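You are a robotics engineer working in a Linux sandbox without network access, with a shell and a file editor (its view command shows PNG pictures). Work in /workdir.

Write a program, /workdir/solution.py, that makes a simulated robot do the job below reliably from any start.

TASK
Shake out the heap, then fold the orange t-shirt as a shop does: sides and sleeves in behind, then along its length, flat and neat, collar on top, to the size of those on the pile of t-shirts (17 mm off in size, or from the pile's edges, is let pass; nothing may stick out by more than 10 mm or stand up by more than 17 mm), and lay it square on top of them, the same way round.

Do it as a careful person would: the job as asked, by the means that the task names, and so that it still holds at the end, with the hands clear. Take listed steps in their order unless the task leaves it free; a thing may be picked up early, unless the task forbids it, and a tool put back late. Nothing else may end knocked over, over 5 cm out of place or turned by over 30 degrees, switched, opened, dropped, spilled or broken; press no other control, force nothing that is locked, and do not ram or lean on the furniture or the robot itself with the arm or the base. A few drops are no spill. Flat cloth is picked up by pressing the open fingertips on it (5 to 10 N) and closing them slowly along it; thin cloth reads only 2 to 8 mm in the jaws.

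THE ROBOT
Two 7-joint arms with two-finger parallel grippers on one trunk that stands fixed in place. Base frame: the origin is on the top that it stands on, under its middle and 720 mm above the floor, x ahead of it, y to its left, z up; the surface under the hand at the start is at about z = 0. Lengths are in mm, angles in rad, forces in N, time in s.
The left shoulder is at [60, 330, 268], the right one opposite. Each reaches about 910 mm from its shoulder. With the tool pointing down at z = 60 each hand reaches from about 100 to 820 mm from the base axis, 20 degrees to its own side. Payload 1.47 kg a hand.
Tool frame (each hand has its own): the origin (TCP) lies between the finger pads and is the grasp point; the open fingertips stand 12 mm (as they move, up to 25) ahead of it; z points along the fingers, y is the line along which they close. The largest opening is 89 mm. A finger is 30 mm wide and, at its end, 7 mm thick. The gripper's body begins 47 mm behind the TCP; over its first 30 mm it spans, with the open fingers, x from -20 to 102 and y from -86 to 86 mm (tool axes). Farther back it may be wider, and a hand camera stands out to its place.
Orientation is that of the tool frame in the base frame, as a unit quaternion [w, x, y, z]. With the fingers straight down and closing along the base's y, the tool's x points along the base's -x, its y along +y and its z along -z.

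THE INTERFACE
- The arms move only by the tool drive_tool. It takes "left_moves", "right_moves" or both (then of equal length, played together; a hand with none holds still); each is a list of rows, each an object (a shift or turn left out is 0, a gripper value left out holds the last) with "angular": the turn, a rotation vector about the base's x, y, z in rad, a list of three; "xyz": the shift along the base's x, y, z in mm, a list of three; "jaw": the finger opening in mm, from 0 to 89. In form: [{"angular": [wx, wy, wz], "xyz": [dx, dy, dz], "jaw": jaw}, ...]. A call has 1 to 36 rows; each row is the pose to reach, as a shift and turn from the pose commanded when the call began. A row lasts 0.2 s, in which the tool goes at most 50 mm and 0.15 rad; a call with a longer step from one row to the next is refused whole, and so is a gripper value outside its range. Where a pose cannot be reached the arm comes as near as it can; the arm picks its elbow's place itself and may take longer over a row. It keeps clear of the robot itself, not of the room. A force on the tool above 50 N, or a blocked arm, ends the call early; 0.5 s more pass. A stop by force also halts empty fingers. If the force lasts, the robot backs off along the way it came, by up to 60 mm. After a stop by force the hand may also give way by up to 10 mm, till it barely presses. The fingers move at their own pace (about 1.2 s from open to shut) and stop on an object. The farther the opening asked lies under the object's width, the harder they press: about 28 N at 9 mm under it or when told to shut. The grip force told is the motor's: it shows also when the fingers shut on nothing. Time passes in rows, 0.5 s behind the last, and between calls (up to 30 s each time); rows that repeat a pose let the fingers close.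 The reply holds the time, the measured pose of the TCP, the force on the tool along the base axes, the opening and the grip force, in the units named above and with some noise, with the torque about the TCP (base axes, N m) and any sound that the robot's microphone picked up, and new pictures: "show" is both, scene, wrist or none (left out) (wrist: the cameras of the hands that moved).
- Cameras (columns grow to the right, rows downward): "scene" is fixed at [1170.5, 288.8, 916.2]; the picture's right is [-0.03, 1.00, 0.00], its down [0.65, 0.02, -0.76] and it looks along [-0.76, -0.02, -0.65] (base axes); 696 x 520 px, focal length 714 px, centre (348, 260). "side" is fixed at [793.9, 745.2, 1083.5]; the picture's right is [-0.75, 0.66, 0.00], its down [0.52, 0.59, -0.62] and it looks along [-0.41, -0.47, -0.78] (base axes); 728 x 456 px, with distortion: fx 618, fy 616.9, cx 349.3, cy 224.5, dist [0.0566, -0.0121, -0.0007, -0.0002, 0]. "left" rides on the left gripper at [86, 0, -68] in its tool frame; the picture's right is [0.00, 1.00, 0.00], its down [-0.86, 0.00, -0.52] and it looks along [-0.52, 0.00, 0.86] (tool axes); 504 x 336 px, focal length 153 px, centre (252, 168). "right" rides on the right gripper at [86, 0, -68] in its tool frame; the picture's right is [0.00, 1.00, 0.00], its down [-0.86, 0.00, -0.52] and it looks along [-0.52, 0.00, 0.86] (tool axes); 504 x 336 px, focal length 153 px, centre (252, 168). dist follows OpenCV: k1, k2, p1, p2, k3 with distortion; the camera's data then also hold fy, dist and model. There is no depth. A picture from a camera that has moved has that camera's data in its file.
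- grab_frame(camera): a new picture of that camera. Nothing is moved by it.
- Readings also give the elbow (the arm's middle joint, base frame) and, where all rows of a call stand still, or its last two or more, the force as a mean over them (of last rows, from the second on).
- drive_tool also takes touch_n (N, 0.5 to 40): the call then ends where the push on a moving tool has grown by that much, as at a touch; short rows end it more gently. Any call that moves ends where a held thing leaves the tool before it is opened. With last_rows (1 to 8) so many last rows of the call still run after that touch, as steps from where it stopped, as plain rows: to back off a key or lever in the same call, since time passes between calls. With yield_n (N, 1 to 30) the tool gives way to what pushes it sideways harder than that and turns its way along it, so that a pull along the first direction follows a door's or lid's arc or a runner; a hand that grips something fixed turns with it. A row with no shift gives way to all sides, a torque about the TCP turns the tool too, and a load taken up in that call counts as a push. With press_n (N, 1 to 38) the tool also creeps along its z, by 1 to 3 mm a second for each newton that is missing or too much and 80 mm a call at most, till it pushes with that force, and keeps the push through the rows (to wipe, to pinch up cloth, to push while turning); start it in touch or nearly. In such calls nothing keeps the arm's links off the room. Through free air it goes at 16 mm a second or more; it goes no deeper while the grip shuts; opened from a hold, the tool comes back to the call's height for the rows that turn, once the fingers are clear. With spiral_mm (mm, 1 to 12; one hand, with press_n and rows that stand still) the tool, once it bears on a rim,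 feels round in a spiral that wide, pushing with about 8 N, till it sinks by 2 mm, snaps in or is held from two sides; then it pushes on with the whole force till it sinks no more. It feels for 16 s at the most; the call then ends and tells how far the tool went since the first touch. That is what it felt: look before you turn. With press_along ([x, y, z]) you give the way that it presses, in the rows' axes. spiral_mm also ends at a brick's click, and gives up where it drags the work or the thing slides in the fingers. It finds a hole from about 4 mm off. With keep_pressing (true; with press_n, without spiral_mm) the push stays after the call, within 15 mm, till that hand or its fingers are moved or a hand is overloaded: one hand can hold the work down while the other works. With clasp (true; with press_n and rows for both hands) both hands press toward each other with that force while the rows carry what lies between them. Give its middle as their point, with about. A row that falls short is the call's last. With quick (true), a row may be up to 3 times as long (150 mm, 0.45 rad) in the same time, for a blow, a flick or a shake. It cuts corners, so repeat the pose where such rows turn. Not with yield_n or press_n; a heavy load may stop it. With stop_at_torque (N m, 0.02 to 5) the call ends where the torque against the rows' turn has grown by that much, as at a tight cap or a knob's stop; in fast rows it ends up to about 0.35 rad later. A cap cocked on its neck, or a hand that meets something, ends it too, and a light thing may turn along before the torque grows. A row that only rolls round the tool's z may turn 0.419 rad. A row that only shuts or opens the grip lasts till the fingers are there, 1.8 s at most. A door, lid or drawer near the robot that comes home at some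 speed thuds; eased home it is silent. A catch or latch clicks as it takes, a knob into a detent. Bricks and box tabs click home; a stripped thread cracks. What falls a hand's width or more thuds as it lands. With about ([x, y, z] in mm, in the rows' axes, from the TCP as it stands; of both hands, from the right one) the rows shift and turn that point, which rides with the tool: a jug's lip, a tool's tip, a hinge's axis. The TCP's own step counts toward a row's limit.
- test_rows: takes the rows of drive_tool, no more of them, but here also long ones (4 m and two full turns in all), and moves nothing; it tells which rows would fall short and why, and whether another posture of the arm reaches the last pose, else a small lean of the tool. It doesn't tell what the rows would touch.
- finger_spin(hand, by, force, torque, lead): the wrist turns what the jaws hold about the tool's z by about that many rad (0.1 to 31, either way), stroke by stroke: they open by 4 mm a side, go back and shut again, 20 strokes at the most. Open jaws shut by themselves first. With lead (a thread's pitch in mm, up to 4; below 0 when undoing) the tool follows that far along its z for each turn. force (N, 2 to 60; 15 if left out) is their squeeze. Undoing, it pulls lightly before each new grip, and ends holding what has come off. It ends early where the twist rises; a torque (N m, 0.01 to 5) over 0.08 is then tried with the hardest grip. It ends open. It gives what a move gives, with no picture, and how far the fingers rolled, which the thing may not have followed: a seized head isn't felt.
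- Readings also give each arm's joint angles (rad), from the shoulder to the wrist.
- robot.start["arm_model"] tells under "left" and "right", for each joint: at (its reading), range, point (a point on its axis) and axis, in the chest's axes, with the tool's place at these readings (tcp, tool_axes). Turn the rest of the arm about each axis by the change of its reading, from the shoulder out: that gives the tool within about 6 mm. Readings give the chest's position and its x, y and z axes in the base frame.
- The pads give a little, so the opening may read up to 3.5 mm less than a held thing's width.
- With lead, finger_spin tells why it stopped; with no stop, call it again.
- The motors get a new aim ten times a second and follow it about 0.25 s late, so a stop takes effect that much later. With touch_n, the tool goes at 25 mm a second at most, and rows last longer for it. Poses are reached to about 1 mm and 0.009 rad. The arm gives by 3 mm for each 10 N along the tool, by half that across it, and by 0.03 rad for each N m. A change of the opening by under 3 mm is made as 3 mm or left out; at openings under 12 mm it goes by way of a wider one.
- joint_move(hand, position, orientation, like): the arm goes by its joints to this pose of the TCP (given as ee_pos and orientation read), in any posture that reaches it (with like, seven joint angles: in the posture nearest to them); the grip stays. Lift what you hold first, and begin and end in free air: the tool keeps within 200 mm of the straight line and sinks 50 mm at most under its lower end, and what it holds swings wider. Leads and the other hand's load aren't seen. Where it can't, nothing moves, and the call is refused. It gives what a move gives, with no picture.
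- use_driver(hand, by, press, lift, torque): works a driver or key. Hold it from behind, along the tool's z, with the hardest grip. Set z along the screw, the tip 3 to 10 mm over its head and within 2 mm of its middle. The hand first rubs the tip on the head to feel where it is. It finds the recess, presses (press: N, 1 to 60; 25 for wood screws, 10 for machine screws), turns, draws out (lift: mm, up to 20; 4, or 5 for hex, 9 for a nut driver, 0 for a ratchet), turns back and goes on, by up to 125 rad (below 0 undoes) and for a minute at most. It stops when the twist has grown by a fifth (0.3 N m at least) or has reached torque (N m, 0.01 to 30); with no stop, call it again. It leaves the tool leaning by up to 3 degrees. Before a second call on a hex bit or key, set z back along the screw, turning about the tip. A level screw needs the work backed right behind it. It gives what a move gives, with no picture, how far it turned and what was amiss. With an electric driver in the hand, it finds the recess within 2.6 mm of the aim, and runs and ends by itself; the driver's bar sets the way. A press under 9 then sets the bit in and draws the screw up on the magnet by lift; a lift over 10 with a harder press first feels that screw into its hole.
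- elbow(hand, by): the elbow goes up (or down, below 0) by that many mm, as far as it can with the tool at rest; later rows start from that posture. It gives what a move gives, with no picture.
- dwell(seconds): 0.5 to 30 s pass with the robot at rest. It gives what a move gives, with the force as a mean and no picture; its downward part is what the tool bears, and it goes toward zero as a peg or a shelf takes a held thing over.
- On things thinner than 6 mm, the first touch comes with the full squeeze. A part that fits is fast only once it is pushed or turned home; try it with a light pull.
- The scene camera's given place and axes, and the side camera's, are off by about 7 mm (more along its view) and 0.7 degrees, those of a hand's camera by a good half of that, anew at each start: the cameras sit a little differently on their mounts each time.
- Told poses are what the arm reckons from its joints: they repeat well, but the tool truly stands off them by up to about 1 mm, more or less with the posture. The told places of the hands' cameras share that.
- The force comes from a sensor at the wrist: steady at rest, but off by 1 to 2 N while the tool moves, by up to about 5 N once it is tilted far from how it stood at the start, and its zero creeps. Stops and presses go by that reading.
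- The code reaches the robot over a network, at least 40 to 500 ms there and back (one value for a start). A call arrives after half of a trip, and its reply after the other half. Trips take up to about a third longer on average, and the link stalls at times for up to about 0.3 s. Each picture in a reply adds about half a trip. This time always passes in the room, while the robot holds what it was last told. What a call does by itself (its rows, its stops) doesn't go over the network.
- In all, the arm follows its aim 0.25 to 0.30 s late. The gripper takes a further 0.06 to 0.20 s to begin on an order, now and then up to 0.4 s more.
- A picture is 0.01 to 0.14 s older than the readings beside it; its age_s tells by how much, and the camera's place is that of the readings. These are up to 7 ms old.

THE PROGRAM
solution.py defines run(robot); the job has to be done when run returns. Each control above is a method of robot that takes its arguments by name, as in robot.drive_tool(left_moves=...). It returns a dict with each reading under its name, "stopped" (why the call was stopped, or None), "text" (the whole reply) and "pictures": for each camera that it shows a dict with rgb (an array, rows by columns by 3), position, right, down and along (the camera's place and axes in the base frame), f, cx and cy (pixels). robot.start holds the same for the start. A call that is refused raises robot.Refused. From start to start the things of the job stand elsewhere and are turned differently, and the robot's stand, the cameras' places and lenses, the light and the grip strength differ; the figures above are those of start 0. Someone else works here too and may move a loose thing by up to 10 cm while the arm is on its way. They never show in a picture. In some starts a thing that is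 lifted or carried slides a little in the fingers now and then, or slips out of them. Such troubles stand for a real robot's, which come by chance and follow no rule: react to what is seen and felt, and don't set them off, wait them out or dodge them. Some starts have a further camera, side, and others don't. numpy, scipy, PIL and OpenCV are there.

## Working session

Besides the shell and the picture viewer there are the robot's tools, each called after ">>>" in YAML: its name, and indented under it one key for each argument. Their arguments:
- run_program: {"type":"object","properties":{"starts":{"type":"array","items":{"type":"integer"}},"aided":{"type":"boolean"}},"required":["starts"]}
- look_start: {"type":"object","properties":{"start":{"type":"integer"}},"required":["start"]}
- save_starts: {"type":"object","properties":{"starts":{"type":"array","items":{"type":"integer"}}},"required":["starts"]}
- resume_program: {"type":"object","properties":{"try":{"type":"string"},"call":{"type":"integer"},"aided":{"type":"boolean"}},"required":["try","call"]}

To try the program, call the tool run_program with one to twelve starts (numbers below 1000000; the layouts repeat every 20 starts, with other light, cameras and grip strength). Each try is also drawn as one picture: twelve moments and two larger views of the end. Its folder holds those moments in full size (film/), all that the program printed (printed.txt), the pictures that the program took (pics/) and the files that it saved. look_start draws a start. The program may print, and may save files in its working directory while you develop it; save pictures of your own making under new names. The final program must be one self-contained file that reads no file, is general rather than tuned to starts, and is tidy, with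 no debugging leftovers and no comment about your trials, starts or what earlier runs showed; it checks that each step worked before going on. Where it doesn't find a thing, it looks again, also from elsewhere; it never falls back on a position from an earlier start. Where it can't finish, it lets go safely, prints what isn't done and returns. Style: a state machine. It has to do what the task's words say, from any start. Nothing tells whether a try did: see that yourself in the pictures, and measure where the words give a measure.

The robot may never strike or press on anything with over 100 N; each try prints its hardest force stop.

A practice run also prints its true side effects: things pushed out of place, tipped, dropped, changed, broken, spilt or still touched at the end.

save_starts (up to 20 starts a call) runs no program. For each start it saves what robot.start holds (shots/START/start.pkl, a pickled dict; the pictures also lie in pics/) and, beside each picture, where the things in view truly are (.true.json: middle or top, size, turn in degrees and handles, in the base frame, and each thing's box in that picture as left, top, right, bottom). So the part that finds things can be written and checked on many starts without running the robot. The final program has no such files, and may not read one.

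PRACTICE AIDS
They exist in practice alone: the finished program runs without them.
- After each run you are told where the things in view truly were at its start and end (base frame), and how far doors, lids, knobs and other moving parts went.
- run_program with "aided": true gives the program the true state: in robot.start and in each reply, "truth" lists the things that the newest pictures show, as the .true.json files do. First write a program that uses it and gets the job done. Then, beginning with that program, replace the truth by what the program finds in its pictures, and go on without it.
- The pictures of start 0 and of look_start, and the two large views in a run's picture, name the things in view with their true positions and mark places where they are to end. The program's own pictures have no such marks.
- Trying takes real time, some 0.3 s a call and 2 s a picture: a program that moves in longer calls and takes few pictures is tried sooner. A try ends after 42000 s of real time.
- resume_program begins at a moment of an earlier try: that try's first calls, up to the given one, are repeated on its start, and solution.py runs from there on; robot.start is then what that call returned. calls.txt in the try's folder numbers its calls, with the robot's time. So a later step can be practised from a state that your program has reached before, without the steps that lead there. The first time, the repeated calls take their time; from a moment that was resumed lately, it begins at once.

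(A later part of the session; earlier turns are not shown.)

```bash
cd /workdir; cat src/h_job.py src/e_move.py
```

```text
# ---------------------------------------------------------------- handling cloth

HOLDING = 0.6            # the least opening that means cloth in the jaws


class Handling:
    """Carries out planned tracks: takes the cloth, carries it and lets it go."""

    def __init__(self, hands, eyes):
        self.hands, self.eyes = hands, eyes
        self.keys = {}

    def holds(self):
        return all(HOLDING < self.hands.width(hand) < 34 for hand in self.keys)

    def _go(self, pick, paces, jaws=None, **options):
        return self.hands.follow({hand: np.array(pick(keys)) for hand, keys in self.keys.items()}, paces, jaws, **options)

    def take(self, plan, tracks, pinch, patch):
        """Presses the fingertips on the cloth, closes them along it and lifts it a little."""
        if plan.margin < TIGHTEST:
            raise Setback("the hands have no room to take the shirt there")
        self.keys = plan.keys(tracks)
        self.hands.travel(plan.starts)
        if any(has_moved(patch, self.eyes.snap(hand)) for hand in self.keys):
            raise Setback("the shirt has been moved")
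        self.hands.set_jaws(pinch.opening, self.keys)
        if self._go(lambda k: [raised(k[1], 22), raised(k[1], 8), k[1]], (FAST, 8, 4)):
            raise Setback("a hand met something on its way down")
        self.hands.press(self.keys)
        for hand, keys in self.keys.items():
            keys[1:4, 2] += self.hands.fingertips(hand)[2] - keys[1, 2]
        jaws = [pinch.opening] + [max(share * pinch.opening, 13) for share in (0.75, 0.52, 0.3)] + [0] * 5
        self._go(lambda k: [*np.linspace(k[2], k[3], 5), k[3], k[3], raised(k[3], 4), raised(k[3], 22)], 10, jaws)
        if not self.holds():
            self._go(lambda k: [raised(k[3], GIVE), raised(k[2], GIVE), raised(k[1], GIVE), k[0]], (10, 4, 8, STEADY), [None] + [pinch.opening] * 3)
            raise Setback("the fingers did not catch the cloth")

    def carry(self, first, last, paces):
        """Goes through these keys of the track; tells whether the cloth is still in every hand."""
        while first <= last:
            stopped = self._go(lambda k: k[first:last + 1], np.atleast_1d(paces)[first - last - 1:])
            if not stopped:
                break
            if "left the tool" not in stopped:
                raise Setback(f"a hand was stopped ({stopped})")
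            hand, keys = next(iter(self.keys.items()))
            here, legs = self.hands.fingertips(hand), keys[first - 1:last + 1, :3]
            first += int(np.argmin(length(legs[:-1] - here) + length(legs[1:] - here) - length(np.diff(legs, axis=0))))
        return self.holds()

    def spread(self, index, slack=10.0, most=420.0):
        """Draws the hands apart till the cloth between them is taut, and keeps that span for the rest of the track."""
        def set_span(span):
            left, right = (self.keys[hand][index:, :2] for hand in HANDS)
            apart = unit(left - right) * (span - length(left[0] - right[0])) / 2
            left += apart
            right -= apart

        set_span(most)
        self._go(lambda k: [k[index]], 5, touch_n=3)
        span = length(self.hands.fingertips("left") - self.hands.fingertips("right")) - slack
        set_span(span)
        self._go(lambda k: [k[index]], STEADY)
        return span

    def release(self, pinch):
        held = self.holds()
        self._go(lambda k: [k[-4], k[-3], k[-3], k[-2], raised(k[-2], 30), k[-1]], (FAST, 3, FAST, 12, 15, FAST), pinch.opening)
        self.keys = {}
        if not held:
            raise Setback("the shirt slipped from the fingers")

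    def let_go(self):
        """Lowers whatever the hands still hold, opens them and takes them up."""
        holding = [hand for hand in self.keys if HOLDING < self.hands.width(hand) < 34]
        self.keys = {}
        if holding:
            drops = {hand: max(self.hands.fingertips(hand)[2] - PILE_TOP - 30, 0) for hand in holding}
            shares = np.linspace(0, 1, int(max(drops.values()) / FAST) + 2)[1:]
            self.hands.drive({hand: [{"xyz": [0.0, 0.0, -float(drop * share)]} for share in shares] for hand, drop in drops.items()})
            self.hands.set_jaws(50, holding)
        self.hands.rise(HOVER + 30)


# ---------------------------------------------------------------- the job

class Job:
    """The state machine. Each state looks, acts on what it sees, and names the next state."""

    def __init__(self, robot):
        self.planner = Planner(robot.start)
        self.hands = Hands(robot, self.planner)
        self.eyes = Eyes(robot, self.hands, self.planner)
        self.cloth = Handling(self.hands, self.eyes)
        self.places = Places(self.planner)
        self.pile = self.patch = self.hem = self.body = None
        self.shakes = self.spreads = 0
        self.folds = {side: 0 for side in SIDES}

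    def run(self):
        state, setbacks = "survey", 0
        while state != "done":
            try:
                state = getattr(self, state)()
            except Setback as setback:
                print(f"{state}: {setback}")
                self.cloth.let_go()
                setbacks += 1
                if setbacks > 5:
                    return
                state = {"shake_out": "inspect", "spread": "inspect"}.get(state, state)
        self.hands.travel({hand: self.planner.rests[hand][0] for hand in HANDS})

    def look_at_pile(self, near):
        for _ in range(2):
            pile = find_pile(self.eyes.look(near, 240)[0], near)
            if pile is not None and length(pile.origin - near) < 40:
                self.pile = pile
                self.planner.pile = Box(pile.origin, pile.angle, pile.size + 20, PILE_TOP)
                return
            near = near if pile is None else pile.origin
        raise Setback("the pile is not to be seen")

    def look_at_shirt(self, centre=None, size=None, z=3.0):
        """Looks from straight above, and once more if the shirt is not where it was expected."""
        for _ in range(3):
            if centre is None:
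                low, high = self.patch.outline.min(0), self.patch.outline.max(0)
                centre, size = (low + high) / 2, (high - low).max()
            patch = find_shirt(self.eyes.look(centre, size), self.eyes.room.table, self.pile, centre, z=z)
            if patch is None:
                raise Setback("the shirt is not to be seen")
            self.patch = patch
            if length(patch.outline - centre).max() < 0.75 * size + 60:
                break
            centre = None
        return self.patch

    def survey(self):
        views = self.eyes.survey()
        chart = Chart([400, 0], 600, 5.0)
        pixels = [view.project(at_height(chart.points, PILE_TOP)) for view in views]
        yellow = sum(view.sample(view.yellow, p) for view, p in zip(views, pixels))
        top = chart.blob(chart.opened((yellow > 1.5) & (self.eyes.room.table.distance(chart.points) < 0), 25))
        if top is None:
            raise Setback("the pile is not to be seen")
        self.look_at_pile(top.centre)
        self.patch = find_shirt(views, self.eyes.room.table, self.pile, [400, 0], 600, step=3.0)
        if self.patch is None:
            raise Setback("the shirt is not to be seen")
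        self.expected = None, None
        return "inspect"

    def inspect(self):
        patch = self.look_at_shirt(*self.expected)
        self.expected = None, None
        hems = find_hems(patch)
        if not hems or not self.shakes:
            return "shake_out"
        self.hem = hems[0][1]
        self.body = fit_body(patch, self.hem)
        if self.spreads and patch.print_area < 800 and self.fit_to_fold(patch, self.body):
            self.folds = {side: 0 for side in SIDES}
            return "fold_sides"
        return "spread"

    def fit_to_fold(self, patch, body):
        return lies_open(patch, body)

    def shake_out(self):
        tips = tip_pairs(self.patch)[0]
        place, tracks, plan = self.places.plan_shaking(tips, np.array([way_in(self.patch, tip) for tip in tips]))
        self.cloth.take(plan, tracks, TAKE_TIP, self.patch)
        self.expected = place.world([TIPS_HANG / 2, 0]), 450
        self.shake_and_lay(DROP_TIP, max(length(tips[0] - tips[1]) - 56, 290), 3)
        self.shakes += 1
        return "inspect"

    def shake_and_lay(self, drop, span, times):
        left, right = (self.cloth.keys[hand][5:, :2] for hand in HANDS)
        apart = unit(left - right) * (span - length(left - right))[:, None] / 2
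        left += apart
        right -= apart
        if self.cloth.carry(4, 5, FAST):
            self.cloth.spread(5)
            self.hands.shake([0, 0, -100], times)
        self.cloth.carry(6, 7, (FAST, STEADY))
        self.cloth.release(drop)

    def spread(self):
        grips = hem_grips(self.patch, self.hem)
        place, tracks, plan = self.places.plan_spreading(grips, self.hem.angle, self.patch.print_area > 800)
        self.cloth.take(plan, tracks, TAKE_EDGE, self.patch)
        self.expected = place.world([BODY_LENGTH / 2, 0]), 480
        self.shake_and_lay(DROP_EDGE, length(grips[0] - grips[1]) - 10, 2)
        self.spreads += 1
        return "inspect"

    def fold_sides(self):
        todo = [side for side in SIDES if not self.folds[side]]
        if len(todo) < 2:
            patch = self.look_at_shirt(self.body.world([BODY_LENGTH / 2, 0]), 440, z=5.0)
            if not todo:
                return "fold_length"
            self.body = fit_body(patch, self.body, todo, self.body.width)
        side = min(todo, key=lambda s: self.pile.distance(self.body.world([BODY_LENGTH / 2, s * BODY_WIDTH / 2])))
        line = side * FOLDED_WIDTH / 2
        stations = np.arange(34, 120, 4.0)
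        inside = self.eyes.room.table.distance(self.body.world(grid(stations, [side * self.body.width / 2]))) < -16
        station = stations[np.argmax(inside)]
        edges = [np.array([station, np.nanmedian(self.patch.extent(self.body, station + np.array([-8, 0, 8]), 1, side))]),
                 sleeve_end(self.patch, self.body, side)]
        self.fold([flap_track(self.body, edge, line) for edge in edges], TAKE_EDGE, DROP_EDGE, one_by_one=10)
        self.folds[side] += 1
        return "fold_sides"

    def fold(self, tracks, take, drop, one_by_one=None):
        """Folds with both hands at once, or, where that is too tight, with one hand after the other."""
        steps = [(tracks, self.planner.best_plan([tracks], skews=SKEWS)[1])]
        if one_by_one is not None:
            singly = [([t], self.planner.best_plan([[t]], skews=SKEWS)[1]) for t in tracks[::-1]]
            if min(plan.score for _, plan in singly) - one_by_one > steps[0][1].score:
                steps = singly
        for number, (tracks, plan) in enumerate(steps):
            if number:
                self.look_at_shirt(z=5.0)
            self.cloth.take(plan, tracks, take, self.patch)
            self.cloth.carry(4, 6, min(STEADY, length(tracks[0][6, :2] - tracks[0][4, :2]) / 7))
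            self.cloth.release(drop)

    def fold_length(self):
        strip = fit_body(self.patch, self.body)
        hems = strip.local(hem_grips(self.patch, strip))
        batch = Frame(strip.origin[None], np.array([strip.angle]))
        drag = max(DRAGS, key=lambda d: self.places.length_scores(batch, strip.reach, d)[0])
        self.fold(hem_over_tracks(strip, hems, strip.reach, drag), TAKE_STRIP, DROP_STRIP)
        self.body = Body(strip.world([strip.reach / 2 - drag, 0]), strip.angle, strip.width, strip.reach / 2)
        return "stack"

    def stack(self):
        self.look_at_pile(self.pile.origin)
        patch = self.look_at_shirt(self.body.world([self.body.reach / 2, 0]), 240, z=10.0)
        packet = square_up(patch, self.body.angle)
        jobs = stack_jobs(packet, self.pile, *packet_grips(packet.size))
        best, plan = self.planner.best_plan(jobs, orders=[HANDS] if len(jobs[0]) == 2 else None)
        self.cloth.take(plan, jobs[best], TAKE_PACKET, patch)
        self.cloth.carry(4, 7, (STEADY, STEADY, STEADY, 22))
        self.cloth.release(DROP_PACKET)
        return "check"

    def check(self):
        self.look_at_shirt(self.pile.origin, 240, z=PILE_TOP + 10)
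        return "done"


def run(robot):
    Job(robot).run()

# ---------------------------------------------------------------- moving

FAST, STEADY, SLOW = 48.0, 32.0, 16.0     # mm in a row
WIDE = 89.0
PRESS = 7.0
HOVER = 130.0
TIGHTEST = -8.0          # the least margin with which a path is still taken; the balls are then just apart


class Hands:
    """The two hands: their readings, paths of rows, and travel through free air."""

    def __init__(self, robot, planner):
        self.robot, self.planner, self.reading = robot, planner, dict(robot.start)
        self.force_zero = {hand: np.zeros(3) for hand in HANDS}

    def joints(self, hand):
        return np.array(self.reading[hand + "_joint angles"], float)

    def width(self, hand):
        return float(self.reading[hand + "_width"])

    def force(self, hand):
        return np.array(self.reading[hand + "_wrist_force"], float) - self.force_zero[hand]

    def pose(self, hand):
        """The pose that the hand is told to hold: where it presses, a little below where it is."""
        w, x, y, z = self.reading[hand + "_orientation"]
        give = max(self.force(hand)[2] - 1.0, 0.0) / 2.2
        return np.array(self.reading[hand + "_ee_pos"], float) - give * UP, Rotation.from_quat([x, y, z, w]).as_matrix()

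    def fingertips(self, hand):
        position, turn = self.pose(hand)
        return position + TIP * turn[:, 2] - abs(turn[2, 0]) * FINGER_WIDTH / 2 * UP

    def drive(self, rows, **options):
        """One call of rows; returns why it was stopped, if it was."""
        try:
            reply = self.robot.drive_tool(**{hand + "_moves": moves for hand, moves in rows.items()}, **options)
        except self.robot.Refused as refusal:
            raise Setback(f"a move was refused ({refusal})")
        self.reading.update(reply)
        return reply["stopped"]

    def set_jaws(self, opening, hands=HANDS):
        hands = [hand for hand in hands if abs(self.width(hand) - opening) > 3.5]
        if hands:
            self.drive({hand: [{"jaw": float(opening)}] for hand in hands})

    def _leg(self, hand, start, end, count):
        """Poses from the key start, or from where the hand is, to the key end."""
        arm = self.planner.arms[hand]
        if start is not None:
            return tool_poses(arm, np.linspace(start, end, count + 1))
        (position, turn), (last_position, last_turn) = self.pose(hand), tool_poses(arm, end)
        shares = np.linspace(0, 1, count + 1)[:, None]
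        return (position + shares * (last_position - position),
                rotation_matrices(shares * rotation_vectors(last_turn @ turn.T)) @ turn)

    def follow(self, keys, paces, jaws=None, **options):
        """Takes the hands through their keys, each at its pace and with its opening; returns why it was stopped."""
        paces = np.broadcast_to(paces, len(next(iter(keys.values()))))
        rows = {hand: [] for hand in keys}
        for i, (pace, jaw) in enumerate(zip(paces, np.broadcast_to(np.array(jaws, object), len(paces)))):
            for count in range(1, 200):
                legs = {hand: self._leg(hand, k[i - 1] if i else None, k[i], count) for hand, k in keys.items()}
                if all(length(np.diff(p, axis=0)).max() <= pace
                       and length(rotation_vectors(r[1:] @ np.swapaxes(r[:-1], 1, 2))).max() <= 0.135 for p, r in legs.values()):
                    break
            for hand, (positions, turns) in legs.items():
                rows[hand] += [(position, turn, jaw) for position, turn in zip(positions[1:], turns[1:])]
        origins = {hand: self.pose(hand) for hand in keys}
        for first in range(0, len(rows[next(iter(keys))]), 36):
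            call = {hand: [] for hand in keys}
            for hand, (origin, facing) in list(origins.items()):
                for position, turn, jaw in rows[hand][first:first + 36]:
                    call[hand].append({"xyz": (position - origin).tolist(), "angular": rotation_vectors(turn @ facing.T).tolist(),
                                       **({} if jaw is None else {"jaw": float(jaw)})})
                    origins[hand] = position, turn
            stopped = self.drive(call, **options)
            if stopped:
                return stopped
        return None

    def shake(self, swing, times, hands=HANDS):
        rows = [{"xyz": [float(v) for v in swing]}, {"xyz": [0.0, 0.0, 0.0]}] * times
        return self.drive({hand: rows for hand in hands}, quick=True)

    def press(self, hands):
        """Presses the open fingertips on the cloth."""
        for _ in range(5):
            light = [hand for hand in hands if not 4.5 < self.force(hand)[2] < 12]
            if not light:
                return
            self.drive({hand: [{}] * 3 for hand in light}, press_n=PRESS, press_along=[0.0, 0.0, -1.0])
        raise Setback("the fingertips find nothing to press on")

    def rise(self, height):
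        """Takes hands that are lower than this straight up."""
        lifts = {hand: height - self.fingertips(hand)[2] for hand in HANDS if self.fingertips(hand)[2] < height - 15}
        if lifts:
            shares = np.linspace(0, 1, int(max(lifts.values()) / FAST) + 2)[1:]
            self.drive({hand: [{"xyz": [0.0, 0.0, float(lift * share)]} for share in shares] for hand, lift in lifts.items()})

    def travel(self, goals):
        """Takes the empty hands through free air to these postures."""
        now = {hand: self.joints(hand) for hand in HANDS}
        legs, margin = self.planner.route(now, {**now, **goals})
        if margin < TIGHTEST:
            raise Setback("the arms have no clear way")
        for hand, posture in legs:
            self._joint_move(hand, posture)
        self.force_zero = {hand: np.array(self.reading[hand + "_wrist_force"], float) for hand in HANDS}

    def _joint_move(self, hand, posture, splits=2):
        (position,), (turn,) = self.planner.arms[hand].pose(posture[None])
        x, y, z, w = Rotation.from_matrix(turn).as_quat()
        try:
            reply = self.robot.joint_move(hand=hand, position=position.tolist(), like=posture.tolist(),
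                                          orientation=[float(v) for v in (w, x, y, z)])
        except self.robot.Refused as refusal:
            if not splits:
                raise Setback(f"the {hand} arm can't get there ({refusal})")
            self._joint_move(hand, (self.joints(hand) + posture) / 2, splits - 1)
            return self._joint_move(hand, posture, splits - 1)
        self.reading.update(reply)
        if reply["stopped"] or length(self.pose(hand)[0] - position) > 15:
            raise Setback(f"the {hand} arm did not arrive ({reply['stopped']})")


class Eyes:
    """Takes pictures from suitable places and keeps what is known of the room."""

    def __init__(self, robot, hands, planner):
        self.robot, self.hands, self.planner = robot, hands, planner
        self.room = None

    def snap(self, hand):
        view = View(self.robot.grab_frame(camera=hand)["pictures"][hand])
        if self.room is not None:
            self.room.add(hand, view)
        return view

    def survey(self):
        """Looks all round from above; learns the room and returns the views."""
        self.hands.rise(400)
        self.hands.set_jaws(WIDE)
        views, self.room = [], None
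        for turn, pitch in ((-1.4, 0.0), (1.3, 0.15), (-0.5, 0.55), (0.3, 0.4)):
            self.hands.travel({hand: self.planner.posture(hand, self.planner.lookout(hand, turn=turn, pitch=pitch)[None])[0]
                               for hand in HANDS})
            views += [(hand, self.snap(hand)) for hand in HANDS]
        self.room = self.planner.room = Room(views)
        return [view for _, view in views[::-1]]

    def look(self, centre, size):
        """Views of a spot: first from straight above it, then from where the other hand waits."""
        height, back = np.clip(0.75 * size + 150, 300, 520), max(0.5 * size - 130, 0) + 25
        facings = np.arange(8) * np.pi / 4
        keys = key(centre - back * direction(facings), height - 124, facings - np.pi / 2, pitch=0.546, free=1)
        plans = self.planner.plans([keys[:, None]], halves=(0.0,))
        plan = max(plans, key=lambda p: p.score - 3 * np.abs(p.postures[0][0, [2, 4, 6]]).sum())
        if plan.margin < TIGHTEST:
            raise Setback("no hand gets above the spot to look at")
        self.hands.travel(plan.starts)
        self.hands.set_jaws(WIDE)
        return [self.snap(plan.hands[0]), self.snap(other_hand(plan.hands[0]))]
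```

```bash
cd /workdir; cat src/d_see.py src/f_shape.py
```

```text
# ---------------------------------------------------------------- seeing

FLOOR_Z = -720.0
PILE_TOP = 42.0
ORANGE = 0.41            # redness half way between the table's and the shirt's


class View:
    """A picture, sorted by colour against the table's green, with its camera."""

    def __init__(self, picture):
        self.picture = {name: value for name, value in picture.items() if name != "rgb"}
        self.remount(np.zeros(6))
        rgb = cv2.GaussianBlur(np.asarray(picture["rgb"], np.float32), (0, 0), 0.6) + 4
        red, blue = np.log(rgb[..., 0] / rgb[..., 1]), np.log(rgb[..., 2] / rgb[..., 1])
        green = (red < -0.12) & (blue < 0) & (blue > -0.5) & (rgb[..., 1] > 50)
        cast = (np.median(red[green]), np.median(blue[green])) if green.sum() > 1500 else (-0.26, -0.23)
        red, blue, lit = red - cast[0], blue - cast[1], rgb.max(-1) > 42
        self.greenness = rgb[..., 1] - rgb[..., 0]
        self.brightness = rgb.mean(-1)
        self.redness = np.where(lit, red + 0.5 * blue, 0.2).astype(np.float32)
        self.table = lit & (red < 0.13) & (np.abs(blue) < 0.2) & (red + blue < 0.24)
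        self.yellow = lit & (red > 0.15) & (blue < -0.3) & (self.redness < 0.3)
        self.pale = (rgb.max(-1) > 90) & (red > 0.12) & (blue < -0.04) & (self.redness < 0.36)
        self.grey = lit & (red > 0.14) & (blue > 0.06) & (self.redness < ORANGE)

    def remount(self, error):
        """Corrects the camera's told place by a shift and a turn in its own axes."""
        axes = np.array([self.picture[name] for name in ("right", "down", "along")], float)
        self.position = np.array(self.picture["position"], float) + error[:3] @ axes
        self.axes = Rotation.from_rotvec(error[3:]).as_matrix() @ axes

    def project(self, points):
        p = self.picture
        local = (np.asarray(points, np.float32) - self.position.astype(np.float32)) @ self.axes.T.astype(np.float32)
        flat = local[..., :2] / np.maximum(local[..., 2:], 1.0)
        seen = local[..., 2] > 1.0
        if p.get("dist") is not None:
            k1, k2, p1, p2, k3 = p["dist"]
            x, y, r2 = flat[..., 0], flat[..., 1], np.minimum((flat ** 2).sum(-1), 4)
            flat = flat * (1 + r2 * (k1 + r2 * (k2 + r2 * k3)))[..., None] + np.stack(
                [2 * p1 * x * y + p2 * (r2 + 2 * x * x), p1 * (r2 + 2 * y * y) + 2 * p2 * x * y], -1)
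            seen &= r2 < 1.5
        pixels = flat * [p["f"], p.get("fy") or p["f"]] + [p["cx"] - 0.5, p["cy"] - 0.5]
        return np.where(seen[..., None], np.clip(pixels, -10, 5000), -10).astype(np.float32)

    def sample(self, image, pixels, outside=0.0):
        return cv2.remap(np.asarray(image, np.float32), pixels, None, cv2.INTER_LINEAR, borderValue=outside)

    def on_table(self, pixels):
        """Where the rays of a hand camera's pixels meet the table's plane."""
        p = self.picture
        rays = at_height((pixels - [p["cx"] - 0.5, p["cy"] - 0.5]) / p["f"], 1.0) @ self.axes
        return self.position[:2] - rays[:, :2] * self.position[2] / rays[:, 2:]


class Chart:
    """A square grid on a level plane, on which pictures are laid as seen from straight above."""

    def __init__(self, centre, reach, step):
        self.corner, self.step = np.asarray(centre, float) - reach, step
        ticks = np.arange(0, 2 * reach, step, dtype=np.float32)
        self.points = np.stack(np.meshgrid(ticks, ticks), -1) + self.corner.astype(np.float32)

    def read(self, image, points, outside=0):
        cells = np.round((np.asarray(points)[..., :2] - self.corner) / self.step).astype(int)
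        inside = ((cells >= 0) & (cells < len(image))).all(-1)
        cells = np.clip(cells, 0, len(image) - 1)
        return np.where(inside, image[cells[..., 1], cells[..., 0]], outside)

    def disc(self, mm):
        return cv2.getStructuringElement(cv2.MORPH_ELLIPSE, (2 * int(mm / self.step) + 1,) * 2)

    def opened(self, mask, mm):
        return cv2.morphologyEx(mask.astype(np.uint8), cv2.MORPH_OPEN, self.disc(mm)) > 0

    def closed(self, mask, mm):
        return cv2.morphologyEx(mask.astype(np.uint8), cv2.MORPH_CLOSE, self.disc(mm)) > 0

    def blob(self, mask):
        """The largest patch of a mask with its holes filled, and its outline; None if there is none."""
        contours, _ = cv2.findContours(mask.astype(np.uint8), cv2.RETR_EXTERNAL, cv2.CHAIN_APPROX_NONE)
        contour = max(contours, key=cv2.contourArea, default=None)
        if contour is None or cv2.contourArea(contour) * self.step ** 2 < 2000:
            return None
        filled = cv2.drawContours(np.zeros(mask.shape, np.uint8), [contour], -1, 1, -1) > 0
        return Patch(self, filled, contour[:, 0] * self.step + self.corner)


@dataclass
class Patch:
    """A thing's shape from above."""
    chart: Chart
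    mask: np.ndarray
    outline: np.ndarray
    print_mask: np.ndarray = None

    @property
    def area(self):
        return self.mask.sum() * self.chart.step ** 2

    @property
    def centre(self):
        return self.chart.points[self.mask].mean(0).astype(float)

    @property
    def print_area(self):
        return self.print_mask.sum() * self.chart.step ** 2

    def covers(self, points):
        return self.chart.read(self.mask, points) > 0

    def extent(self, frame, stations, axis, sign):
        """How far the shape reaches along one of a frame's axes, at stations on the other; NaN where it is absent."""
        ticks = np.arange(-600, 600, 1.0)
        local = np.stack(np.broadcast_arrays(ticks * sign, np.asarray(stations, float)[:, None]), -1)
        inside = self.covers(frame.world(local[..., ::-1] if axis else local))
        return np.where(inside.any(1), sign * (ticks[-1 - inside[:, ::-1].argmax(1)] + 0.5), np.nan)


def fit_line(stations, values):
    """Offset and slope of a line through most of the values."""
    stations, values = np.asarray(stations, float)[np.isfinite(values)], values[np.isfinite(values)]
    if len(values) < 3:
        raise Setback("an edge of the shirt is not to be seen")
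    i, j = np.triu_indices(len(values), max(1, len(values) // 4))
    slope = np.median((values[j] - values[i]) / (stations[j] - stations[i]))
    return np.median(values - slope * stations), slope


def square_up(patch, angle):
    """The rectangle of a folded shirt, from its two long edges and its ends."""
    frame = Frame(patch.centre, angle)
    for _ in range(2):
        ahead = frame.local(patch.outline)[:, 0]
        stations = np.linspace(ahead.min() + 25, ahead.max() - 45, 20)
        (left, left_slope), (right, right_slope) = (fit_line(stations, patch.extent(frame, stations, 1, s)) for s in (1, -1))
        frame = Frame(frame.world([0, (left + right) / 2]), frame.angle + np.arctan((left_slope + right_slope) / 2))
    across = np.linspace(-0.4, 0.4, 33) * (left - right)
    front = np.nanpercentile(patch.extent(frame, across, 0, 1), 92)
    back = np.nanmedian(patch.extent(frame, across, 0, -1))
    return Box(frame.world([(front + back) / 2, 0]), frame.angle, np.array([front - back, left - right]))


def collar_sign(patch, box):
    """Above 0 if the neck and the sloping shoulders are at the box's front end, below 0 if at its back."""
    across = np.linspace(-0.44, 0.44, 23) * box.size[1]
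    ends = [sign * patch.extent(box, across, 0, sign) for sign in (1, -1)]
    neck, middle, shoulder = (np.abs(np.abs(across) / box.size[1] - share) < 0.05 for share in (0.27, 0.0, 0.44))
    front, back = (2 * np.nanmean(end[neck]) - np.nanmean(end[middle]) - np.nanmean(end[shoulder]) for end in ends)
    return front - back


def find_pile(view, near):
    """The pile as a box that points where its collars point."""
    chart = Chart(near, 260, 1.0)
    pixels = view.project(at_height(chart.points, PILE_TOP - 8))
    top = chart.blob(chart.opened(view.sample(view.yellow, pixels) > 0.5, 4))
    if top is None or not 20000 < top.area < 70000:
        return None
    _, (a, b), degrees = cv2.minAreaRect(top.outline.astype(np.float32))
    angle = np.radians(degrees) + (np.pi / 2 if b > a else 0)
    box = square_up(top, angle)
    box = square_up(top, box.angle + (np.pi if collar_sign(top, box) < 0 else 0))
    box.top = PILE_TOP
    return box if top.area > 0.86 * box.size.prod() and 1.08 < box.size[0] / box.size[1] < 1.4 else None


def find_shirt(views, table, pile, near, reach=480, z=3.0, step=1.5):
    """The orange shirt on the table, from the first view; the others fill in what it can't see
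    and cut off what stands up and so hides the table behind it."""
    chart = Chart(near, reach, step)
    shape = chart.points.shape[:2]
    cloth, pale, known, bare = (np.zeros(shape, bool) for _ in range(4))
    for view in views:
        pixels = view.project(at_height(chart.points, z))
        own_cloth, own_pale = view.sample(view.redness, pixels) > ORANGE, view.sample(view.pale, pixels) > 0.5
        own_bare = view.sample(view.table, pixels) > 0.5
        cloth |= own_cloth & ~known
        pale |= own_pale & ~known
        known |= chart.closed(own_cloth | own_pale | own_bare, 5)
        bare |= cv2.erode(own_bare.astype(np.uint8), chart.disc(5 + z / 2)) > 0
    cloth &= (table.distance(chart.points) < -3) & ~bare
    pale = chart.opened(pale & chart.closed(cloth, 30) & (pile.distance(chart.points) > 25), 3)
    patch = chart.blob(chart.opened(cloth | chart.closed(cloth | pale, 3) & (cv2.dilate(pale.astype(np.uint8), chart.disc(6)) > 0), 3))
    if patch is not None:
        patch.print_mask = pale & patch.mask
    return patch


class Room:
    """The table's outline, the furniture beside it, and the hand cameras' true places on their mounts."""

    def __init__(self, views):
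        self.mounts = {hand: np.zeros(6) for hand in HANDS}
        self.edge_points = []
        self.table = self._rough_table([view for _, view in views])
        for reach in (45, 20):
            self.edge_points = []
            for hand, view in views:
                self._measure_edges(hand, view, reach)
            self._adjust()
        self.chart = Chart([200, 0], 1100, 10.0)
        self.furniture = ndimage.distance_transform_edt(~self._find_furniture([view for _, view in views]), 10.0) - 5

    def furniture_distance(self, points):
        return self.chart.read(self.furniture, points)

    def add(self, hand, view):
        view.remount(self.mounts[hand])
        self._measure_edges(hand, view, 14)
        self._adjust()

    @staticmethod
    def _rough_table(views):
        chart = Chart([0, 0], 1300, 6.0)
        green, other = (np.zeros(chart.points.shape[:2]) for _ in range(2))
        for view in views:
            pixels = view.project(at_height(chart.points, 0))
            green += view.sample(view.table, pixels)
            other += view.sample(view.redness > ORANGE, pixels)
        top = chart.blob(chart.opened((green > 0.5) & (green > other), 20))
        if top is None:
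            raise Setback("the table is not to be seen")
        edge = top.outline[chart.read(cv2.dilate(other, chart.disc(20)), top.outline) > 0.5]

        def rectangle(angle):
            local = Frame(np.zeros(2), angle).local(top.outline)
            low, high = np.percentile(local, [2, 98], 0)
            return Box(Frame(np.zeros(2), angle).world((low + high) / 2), angle, high - low)

        return max(map(rectangle, np.radians(np.arange(0, 90, 0.5))),
                   key=lambda box: np.exp(-(box.distance(edge) / 15) ** 2).sum())

    def _sides(self, spacing):
        """For each side of the table: its number, points along it, and the way out."""
        corners = self.table.corners()
        for side, (a, b) in enumerate(zip(corners, np.roll(corners, -1, 0))):
            yield side, np.linspace(a, b, int(length(b - a) / spacing) + 1), left_of(unit(b - a))

    def _measure_edges(self, hand, view, reach):
        across = np.arange(-reach - 12, reach + 13.0)
        for side, points, outward in self._sides(20):
            points = points[2:-2][length(points[2:-2] - view.position[:2]) < 1.4 * view.position[2]]
            if len(points) == 0:
                continue
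            pixels = view.project(at_height(points[:, None] + across[:, None] * outward, 0))
            profile = view.sample(view.greenness, pixels, np.nan)
            inner, outer = profile[:, :7].mean(1), profile[:, -7:].mean(1)
            clean = ((view.sample(view.table, pixels)[:, :7].min(1) > 0.9) & np.isfinite(profile).all(1)
                     & (view.sample(view.redness, pixels)[:, -7:].min(1) > ORANGE))
            share = np.clip((profile - outer[:, None]) / np.maximum(inner - outer, 1)[:, None], 0.2, 0.8)
            crossing = across[0] - 0.5 + ((share - 0.2) / 0.6).sum(1)
            if clean.sum() < 8:
                continue
            stations = length(points - points[0])
            offset, slope = fit_line(stations[clean], crossing[clean])
            straight = clean & (np.abs(crossing - offset - slope * stations) < 1.5)
            if straight.sum() >= max(8, 0.6 * clean.sum()) and abs(slope) < 0.04:
                ends = np.flatnonzero(straight)[[0, -1]]
                found = points[ends] + (offset + slope * stations[ends, None]) * outward
                self.edge_points.append((hand, view, side, view.project(at_height(found, 0)).astype(float)))

    def _adjust(self):
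        """Fits the table's sides and both mounts so that all pictures agree on the table's edges."""
        outward = self.table.angle + np.array([0, -0.5, 1, 0.5]) * np.pi
        offsets = direction(outward) @ self.table.origin + self.table.size[[0, 1, 0, 1]] / 2
        spread = np.tile([3.0] * 3 + [0.006] * 3, 2)

        def misses(x):
            found = []
            for hand, view, side, pixels in self.edge_points:
                view.remount((x[5:] * spread).reshape(2, 6)[HANDS.index(hand)])
                normal = direction(outward[side] + x[4] / 500)
                found.append((view.on_table(pixels) @ normal - offsets[side] - x[side]) / 1.2)
            found = np.concatenate(found + [[]])
            return np.concatenate([x[5:], x[:5] / 100, found / (1 + found ** 2 / 4) ** 0.25])

        guess = np.concatenate([np.zeros(5), np.concatenate([self.mounts[hand] for hand in HANDS]) / spread])
        x = least_squares(misses, guess, max_nfev=12).x
        misses(x)
        self.mounts = dict(zip(HANDS, (x[5:] * spread).reshape(2, 6)))
        reach, angle = offsets + x[:4], self.table.angle + x[4] / 500
        middle = Frame(np.zeros(2), angle).world([(reach[0] - reach[2]) / 2, (reach[3] - reach[1]) / 2])
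        self.table = Box(middle, angle, np.array([reach[0] + reach[2], reach[1] + reach[3]]))

    def _find_furniture(self, views):
        """Everything beyond those stretches of the table's edge beside which no picture shows the floor,
        and a hand's width more, since furniture overhangs its feet."""
        blocked = np.zeros(self.chart.points.shape[:2], bool)
        away = np.arange(20, 400, 20.0)
        for _, points, outward in self._sides(10):
            free = np.zeros(len(points), bool)
            floor = at_height(points[:, None] + away[:, None] * outward, FLOOR_Z)
            for view in views:
                pixels = view.project(floor)
                passing = view.position + (floor - view.position) * view.position[2] / (view.position[2] - FLOOR_Z)
                redness = view.sample(view.redness, pixels, np.nan)
                visible = (self.table.distance(passing) > 12) & np.isfinite(redness)
                free |= (visible.sum(1) >= 4) & (((redness > ORANGE) & visible).sum(1) > 0.75 * visible.sum(1))
            free = ndimage.minimum_filter(ndimage.median_filter(free, 9, mode="nearest"), 21, mode="nearest")
            offset = self.chart.points - points[0]
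            place = np.round(offset @ unit(points[-1] - points[0]) / length(points[1] - points[0])).astype(int)
            blocked |= (offset @ outward > 0) & ~free[np.clip(place, 0, len(free) - 1)] & (place >= 0) & (place < len(free))
        return blocked


# ---------------------------------------------------------------- the shirt's shape

BODY_WIDTH, BODY_LENGTH = 318.0, 440.0
SIDES = (1, -1)          # to the left and to the right of a frame


def sharp_corners(patch, arm=30.0, step=3.0):
    """The points at which the outline turns outward sharply."""
    ring = ndimage.gaussian_filter1d(patch.outline.astype(float), 1.5, axis=0, mode="wrap")
    along = np.concatenate([[0], np.cumsum(length(np.diff(ring, axis=0)))])
    ring = np.stack([np.interp(np.arange(0, along[-1], step), along, part) for part in ring.T], 1)
    count = int(arm / step)
    turn = wrap(heading(np.roll(ring, -count, 0) - ring) - heading(ring - np.roll(ring, count, 0)))
    turn *= np.sign(turn.sum())
    return ring[(turn == ndimage.maximum_filter1d(turn, 2 * count + 1, mode="wrap")) & (turn > 0.6)]


def way_in(patch, tip):
    """The heading from a tip into the cloth."""
    near = patch.chart.points[patch.mask]
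    return heading(near[length(near - tip) < 45].mean(0) - tip)


def tip_pairs(patch):
    """Pairs of tips that lie far apart, the farthest first."""
    hull = cv2.convexHull(patch.outline.astype(np.float32))[:, 0].astype(float)
    pairs = []
    for a, b in sorted(itertools.combinations(hull, 2), key=lambda pair: -length(pair[0] - pair[1])):
        if all(min(length(a - c) + length(b - d), length(a - d) + length(b - c)) > 90 for c, d in pairs):
            pairs.append((a, b))
    return np.array(pairs[:4])


def grid(aheads, lefts):
    return np.stack(np.meshgrid(aheads, lefts), -1).reshape(-1, 2)


def find_hems(patch):
    """Straight edges as long as the hem with square corners: (likeness, frame that points into the cloth)."""
    found = []
    for a, b in itertools.permutations(sharp_corners(patch), 2):
        half = length(b - a) / 2
        if not 0.8 < 2 * half / BODY_WIDTH < 1.1:
            continue
        frame = Frame((a + b) / 2, heading(left_of(b - a)))
        across, along = np.linspace(12 - half, half - 12, 24), np.arange(10, 150, 10.0)
        filled, before = (patch.covers(frame.world(grid(ahead, across))).mean() for ahead in (along + 4, [-16.0]))
        beside = [patch.covers(frame.world(grid(along, [side * (half + 18)]))).mean() for side in SIDES]
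        crooked = np.percentile(np.abs(np.nan_to_num(patch.extent(frame, across, 0, -1), nan=50)), 85) / 80
        likeness = filled - before - crooked - 0.3 * min(beside) - 0.15 * max(beside) - abs(2 * half / BODY_WIDTH - 0.98)
        if likeness > 0.55:
            found.append((likeness, frame))
    return sorted(found, key=lambda hem: -hem[0])


def hem_grips(patch, frame, inset=20.0):
    """Points on the hem, a finger's width from its left and right ends."""
    ends = [np.nanmedian(patch.extent(frame, [14, 22, 30], 1, side)) - side * inset for side in SIDES]
    grips = np.array([[np.nanmedian(patch.extent(frame, end + np.array([-8, 0, 8]), 0, -1)), end] for end in ends])
    if not np.isfinite(grips).all():
        raise Setback("the hem's corners are not to be seen")
    return frame.world(grips)


@dataclass
class Body(Frame):
    """The shirt lying lengthwise; the origin is the middle of the hem and ahead is toward the collar."""
    width: float = BODY_WIDTH
    reach: float = BODY_LENGTH
    waviness: float = 0.0


def fit_body(patch, frame, sides=SIDES, width=None):
    """Sets the frame by the body's side edges, or by one of them and the body's width, and by the hem."""
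    stations = np.linspace(40, 240, 21)
    for _ in range(2):
        edges = [patch.extent(frame, stations, 1, side) for side in sides]
        offsets, slopes = np.transpose([fit_line(stations, edge) for edge in edges])
        waviness = np.nanpercentile(np.abs(edges - offsets[:, None] - slopes[:, None] * stations), 90)
        if len(sides) == 2:
            width = offsets[0] - offsets[1] + (slopes[0] - slopes[1]) * stations.mean()
        frame = Frame(frame.world([0, np.mean(offsets - np.array(sides) * width / 2)]), frame.angle + np.arctan(slopes.mean()))
        frame = Frame(frame.world([np.nanmedian(patch.extent(frame, np.linspace(-75, 75, 15), 0, -1)), 0]), frame.angle)
    reach = np.nanpercentile(patch.extent(frame, np.linspace(-65, 65, 27), 0, 1), 90)
    return Body(frame.origin, frame.angle, width, reach, waviness)


def sleeve_end(patch, body, side):
    """The outermost stretch of the sleeve that is as wide as a finger, in the body's frame."""
    stations = np.arange(0.55 * body.reach, body.reach + 40, 3.0)
    out = ndimage.median_filter(np.nan_to_num(side * patch.extent(body, stations, 1, side)), 9, mode="nearest")
    station = stations[out > out.max() - 5].mean()
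    return np.array([station, side * np.interp(station, stations, out)])


def lies_open(patch, body):
    return (abs(body.width / BODY_WIDTH - 1) < 0.06 and abs(body.reach / BODY_LENGTH - 1) < 0.06 and body.waviness < 7
            and all(side * sleeve_end(patch, body, side)[1] > body.width / 2 + 15 for side in SIDES))


def has_moved(patch, view):
    """Whether the view shows bare table where the shirt was seen to lie."""
    inner = cv2.erode(patch.mask.astype(np.uint8), patch.chart.disc(9)) > 0
    bare = view.sample(view.table, view.project(at_height(patch.chart.points, 3.0))) > 0.5
    return (patch.chart.opened(bare & inner, 2).sum() * patch.chart.step ** 2) > 1200
```

```bash
cd /workdir; cat dev/study.py dev/trace.py dev/says.py dev/build.sh dev/logwrap.py dev/env.py; cat /tmp/q.py; echo ------; cat /tmp/r.py; ls runs
```

```text
import sys; sys.path.insert(0,'dev')
from env import *; exec(source('abc'))
class Room:
    def __init__(s,l):
        s.F=Frame(np.array(l['corner']),l['ang'])
        s.table=Box(s.F.world([-800,-400]),l['ang'],np.array([1600,800.]))
        s.rack=Box(s.F.world([-520-400,400]),l['ang'],np.array([800,800.]))
    def furniture_distance(s,p): return s.rack.distance(p)
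W,L,FW=318,440,189
def world(o,ang,a,b): return o+np.asarray(a)[...,None]*direction(ang)+np.asarray(b)[...,None]*left_of(direction(ang))
def lay(o,ang):
    return [track(key(world(o,ang,L+15,s*145),L,ang,free=1),key(world(o,ang,15,s*145),3,ang,free=1)) for s in(1,-1)]
def side(o,ang,s):
    out=[]
    for a,b in((20,148),(365,205)):
        h=b-94
        out.append(track(key(world(o,ang,a,s*b),60,ang+np.pi/2),key(world(o,ang,a,s*b),3,ang+np.pi/2),key(world(o,ang,a,s*94),h*.8,ang+np.pi/2),key(world(o,ang,a,s*(94-h)),10,ang+np.pi/2)))
    return out
def half(o,ang,D):
    return [track(key(world(o,ang,12,s*70),3,ang),key(world(o,ang,12-D,s*70),15,ang),key(world(o,ang,L/2-D,s*70),190,ang,free=1),key(world(o,ang,L-25-D,s*70),20,ang,free=1)) for s in(1,-1)]
def packet(o,ang,D,pile):
    t=wrap(pile.angle-(ang+np.pi)); e=ang+t
    return [track(key(world(o,ang,L-20-D,s*70),3,ang),key(world(o,ang,L/2-D,s*70),230,ang,free=1),key(pile.world([-115,-s*70]),290,e,free=1),key(pile.world([100,-s*70]),50,e,free=1)) for s in(1,-1)]
def cloth_cost(o,ang,room,pile):
    def pts(A,B): 
        a,b=np.meshgrid(A,B); return world(o[:,None],ang[:,None],a.ravel(),b.ravel())
    def robot(p): return np.minimum(np.minimum(length(p-[60,330]),length(p-[60,-330]))-66,length(p-[5,0])-50)
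    strip=pts(np.linspace(0,L,16),[-94,-30,30,94]); flap=pts(np.linspace(0,L-20,16),[-159,159]); sl=pts([300,360,420],[-225,225]); gr=np.concatenate([pts([20],[-148,148]),pts([365],[-200,200])],1)
    m=lambda x:np.maximum(x,0).max(1)
    hard=m(5-pile.distance(strip))+m(room.table.distance(strip)+10)+m(5-robot(np.concatenate([strip,flap,gr],1)))+m(room.table.distance(gr)+8)+m(25-pile.distance(gr))
    soft=.25*m(-pile.distance(flap))+.25*m(room.table.distance(flap))+.15*m(-pile.distance(sl))+.15*m(room.table.distance(sl))+.2*m(-robot(sl))
    return hard,soft

def why(P,plan):
    out=[]; B={}
    for h,q,f in zip(plan.hands,plan.postures,plan.turns):
        arm=P.arms[h]; b=arm.balls(q); B[h]=b; mv=arm.ball_link>=2; c,r,fi=b[:,mv],arm.radii[mv],arm.is_finger[mv]; bot=c[...,2]-r
        g=dict(joint=arm.joint_room(q)-6,self=arm.self_gap(b)-15,post=ball_gap(c,r,*P.post)-12,room=np.maximum(P.room.furniture_distance(c)-r-10,bot-FURNITURE_TOP).min(-1))
        gap=np.maximum(P.pile.distance(c)-r,bot-P.pile.top); g['pile']=np.where(fi,4*gap+40,2*gap-4).min(-1); g['table']=np.where(fi,np.inf,2*bot-4).min(-1)
        for k,v in g.items():
            if v.min()<10: i=v.argmin(); out.append(f"{h[0]}{int(f)} {k} {v.min():.0f}@{i}/{len(v)} p{np.round(arm.pose(q[i:i+1])[0][0]).tolist()} q{np.round(q[i],1).tolist()}".replace('.0,',',').replace(', ',','))
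    for h in HANDS: B.setdefault(h,P.arms[h].balls(plan.starts[h]))
    v=P.between_arms(B)
    if v.min()<10: out.append(f'arms {v.min():.0f}@{v.argmin()}/{len(v)}')
    return f'{plan.margin:.0f} {[h[0]+str(int(f)) for h,f in zip(plan.hands,plan.turns)]} '+' ; '.join(out)
def setup(s):
    l=LAY[s]; d=pickle.load(open(f'shots/{s}/start.pkl','rb')); P=Planner(d); P.room=Room(l)
    c=(np.array(l['pile'])*.5+np.array(l['grey'])*.5); P.pile=Box(c,np.radians(l['pyaw']+90),np.array([235.,202]),42); return P

# ======== development only
import sys as _sys
def _trace(robot):
    say=robot.say
    r1=lambda v:np.round(v,1).tolist() if not isinstance(v,str) else v
    def wrap_state(name):
        f=getattr(Job,name)
        def g(self):
            say('STATE',name,'t',self.hands.reading.get('t'),'real',round(_time.time()-robot._t))
            if _time.time()-robot._t>LIMIT and name not in('check',): say('out of time'); return 'done'
            try: return f(self)
            except Setback as e: say('SETBACK',name,e); raise
        setattr(Job,name,g)
    for n in STATES: wrap_state(n)
    take=Handling.take
    def take2(self,plan,tracks,pinch,patch,*a,**k):
        say('PLAN',round(float(plan.margin)),round(float(plan.score)),plan.hands,r1(plan.turns),pinch,'from',[np.round(t[3,:2]).tolist() for t in tracks],'to',[np.round(t[-4,:2]).tolist() for t in tracks])
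        return take(self,plan,tracks,pinch,patch,*a,**k)
    Handling.take=take2
    look=Job.look_at_shirt
    def look2(self,*a,**k):
        p=look(self,*a,**k); np.savez_compressed(f'patch{robot._n:03d}.npz',outline=p.outline,z=k.get('z',3.))
        say('LOOK area',round(p.area),'print',round(p.print_area),'mounts',{h:np.round(m*[1,1,1,1e3,1e3,1e3],1).tolist() for h,m in self.eyes.room.mounts.items()}); return p
    Job.look_at_shirt=look2
    for name in('fit_body','square_up'):
        def mk(name,f):
            def g(*a,**k):
                b=f(*a,**k); say(name,{n:r1(np.degrees(v) if n=='angle' else v) for n,v in vars(b).items()}); return b
            return g
        globals()[name]=mk(name,globals()[name])
STATES=['survey','inspect','shake_out','spread','fold_sides','fold_length','stack','check']
LIMIT=4200
def variant(s): pass
def run(robot):
    robot=Logged(robot); variant(start_no()); _trace(robot)
    Job(robot).run()
import sys,json,glob
for pat in sys.argv[1:]:
  for d in sorted(glob.glob(pat)):
    print('==',d)
    for l in open(d+'/log.jsonl'):
        e=json.loads(l)
        if e['call']=='say': print(' ',e['n'],e['text'].replace(', ',',').replace('.0,',',').replace('.0]',']')[:260])
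        elif e['r'].get('stopped') or 'refused' in e['r']: print(' ',e['n'],'  !',(e['r'].get('stopped') or e['r']['refused'])[:110])
#!/bin/sh
# build.sh out [extra files]
out=$1; shift
cat /workdir/src/?_*.py /workdir/dev/logwrap.py /workdir/dev/trace.py "$@" > $out
import json as _json, time as _time, os as _os, re as _re
import numpy as _np
def start_no():
    m=_re.search(r'start(\d+)',_os.getcwd())
    return int(m.group(1)) if m else -1
class Logged:
    """development only: writes every call and reply to log.jsonl"""
    def __init__(s,robot):
        s._r=robot; s.start=robot.start; s.Refused=robot.Refused; s._f=open('log.jsonl','w'); s._t=_time.time(); s._n=0
        s._w('start',{},robot.start)
    def _w(s,name,k,r):
        d={a:b for a,b in r.items() if a!='pictures'}
        d['pics']=list(r.get('pictures') or {})
        s._f.write(_json.dumps({'n':s._n,'call':name,'args':k,'real':round(_time.time()-s._t,1),'r':d},default=lambda o:o.tolist() if hasattr(o,'tolist') else str(o))+'\n'); s._f.flush()
    def say(s,*a):
        s._f.write(_json.dumps({'n':s._n,'call':'say','text':' '.join(str(x) for x in a)})+'\n'); s._f.flush()
    def __getattr__(s,name):
        f=getattr(s._r,name)
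        def g(**k):
            try: r=f(**k)
            except s.Refused as e:
                s._w(name,k,{'refused':str(e)}); raise
            s._n+=1; s._w(name,k,r); return r
        return g
import sys,json,pickle,time,glob; sys.path.insert(0,'/workdir/dev')
import numpy as np
LAY={int(k):v for k,v in json.load(open('/workdir/dev/layouts.json')).items()}
def source(parts='abc'):
    return ''.join(open(f).read() for f in sorted(glob.glob('/workdir/src/?_*.py')) if f.split('/')[-1][0] in parts)
import sys; sys.path.insert(0,'dev')
exec(open('dev/study.py').read()); R0=Room; exec(source('defg')); Room=R0
for s in map(int,sys.argv[1:]):
    P=setup(s); l=LAY[s]; P.room.table=Box(P.room.F.world([-600,-400]),l['ang'],np.array([1200,800.])); pl=Places(P); t=time.time()
    tips=np.array(l['own'])[2:,:2]; ax=unit(tips[1]-tips[0]); tips=tips+[-20*ax,20*ax]
    F,tr,plan=pl.plan_shaking(tips,np.array([heading(ax),heading(-ax)]))
    left_far=length(tr[0][3,:2]-tips[0])<50
    print(s,'shake',np.round(F.origin),round(np.degrees(F.angle)),'left_far',left_far,why(P,plan),np.round(plan.turns,1))
    # print is up if the hand on the far tip is on the frame's right
    face_up=bool(F.local(tr[0 if left_far else 1][-1,:2])[1]<0)
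    t1=time.time(); G,tr,plan=pl.plan_spreading(F.world([[10,139],[10,-139]]),F.angle,face_up)
    print('   up' if face_up else '   down','spread',np.round(G.origin),round(np.degrees(G.angle)),why(P,plan))
    f,c=pl.folding; print('     cost',c[np.argmin(length(f.origin-G.origin)+abs(f.angle-G.angle))].round())
    for i in np.argsort(c)[:3]:
        F=Frame(f.origin[i:i+1],f.angle[i:i+1])
        print('     fold',np.round(f.origin[i]),round(np.degrees(f.angle[i])),round(c[i]),[round(pl.length_scores(F,440,d)[0]) for d in DRAGS],'lay',P.plans(lay(F.origin,F.angle))[0].margin.round())
    print('   time',round(t1-t),round(time.time()-t1))
------
import sys; sys.path.insert(0,'dev')
exec(open('dev/study.py').read()); R0=Room; exec(source('defg')); Room=R0
PL={1:(535,20,162),5:(520,30,162),14:(503,-39,144),13:(464,-43,126),2:(320,220,270),0:(225,175,270)}
for s in map(int,sys.argv[1:]):
    P=setup(s); F=Frame(np.array(PL[s][:2],float),np.radians(PL[s][2])); size=np.array([228.,183])
    for D in (140,200):
        hems=[[0.,71],[0.,-71]]
        print(s,D,'half',why(P,P.best_plan([hem_over_tracks(F,hems,440,D)],skews=SKEWS)[1]))
        pk=Box(F.world([440-D-114,0]),F.angle,size)
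        for lean in (.75,.3):
            TAKE_PACKET=Pinch(46,9,22,12,lean,26*(lean>.5)); DROP_PACKET=Pinch(36,-8,22,12,lean,40*(lean>.5))
            for name,g,inw in (('fold1',[[-114.,0]],0.),('fold2',[[-114.,65],[-114.,-65]],0.),('open1',[[100.,0]],np.pi),('open2',[[102.,68],[102.,-68]],np.pi)):
                jobs=stack_jobs(pk,P.pile,g,inw); print('   ',lean,name,why(P,P.best_plan(jobs,orders=[HANDS] if len(g)==2 else None)[1])[:330])
002_start2
003_start2
003_start7
004_start2
005_start1
005_start10
005_start11
005_start12
005_start2
005_start22
005_start27
005_start5
005_start6
005_start7
005_start8
005_start9
006_start0
006_start1
006_start13
006_start14
006_start2
006_start3
006_start4
006_start7
```

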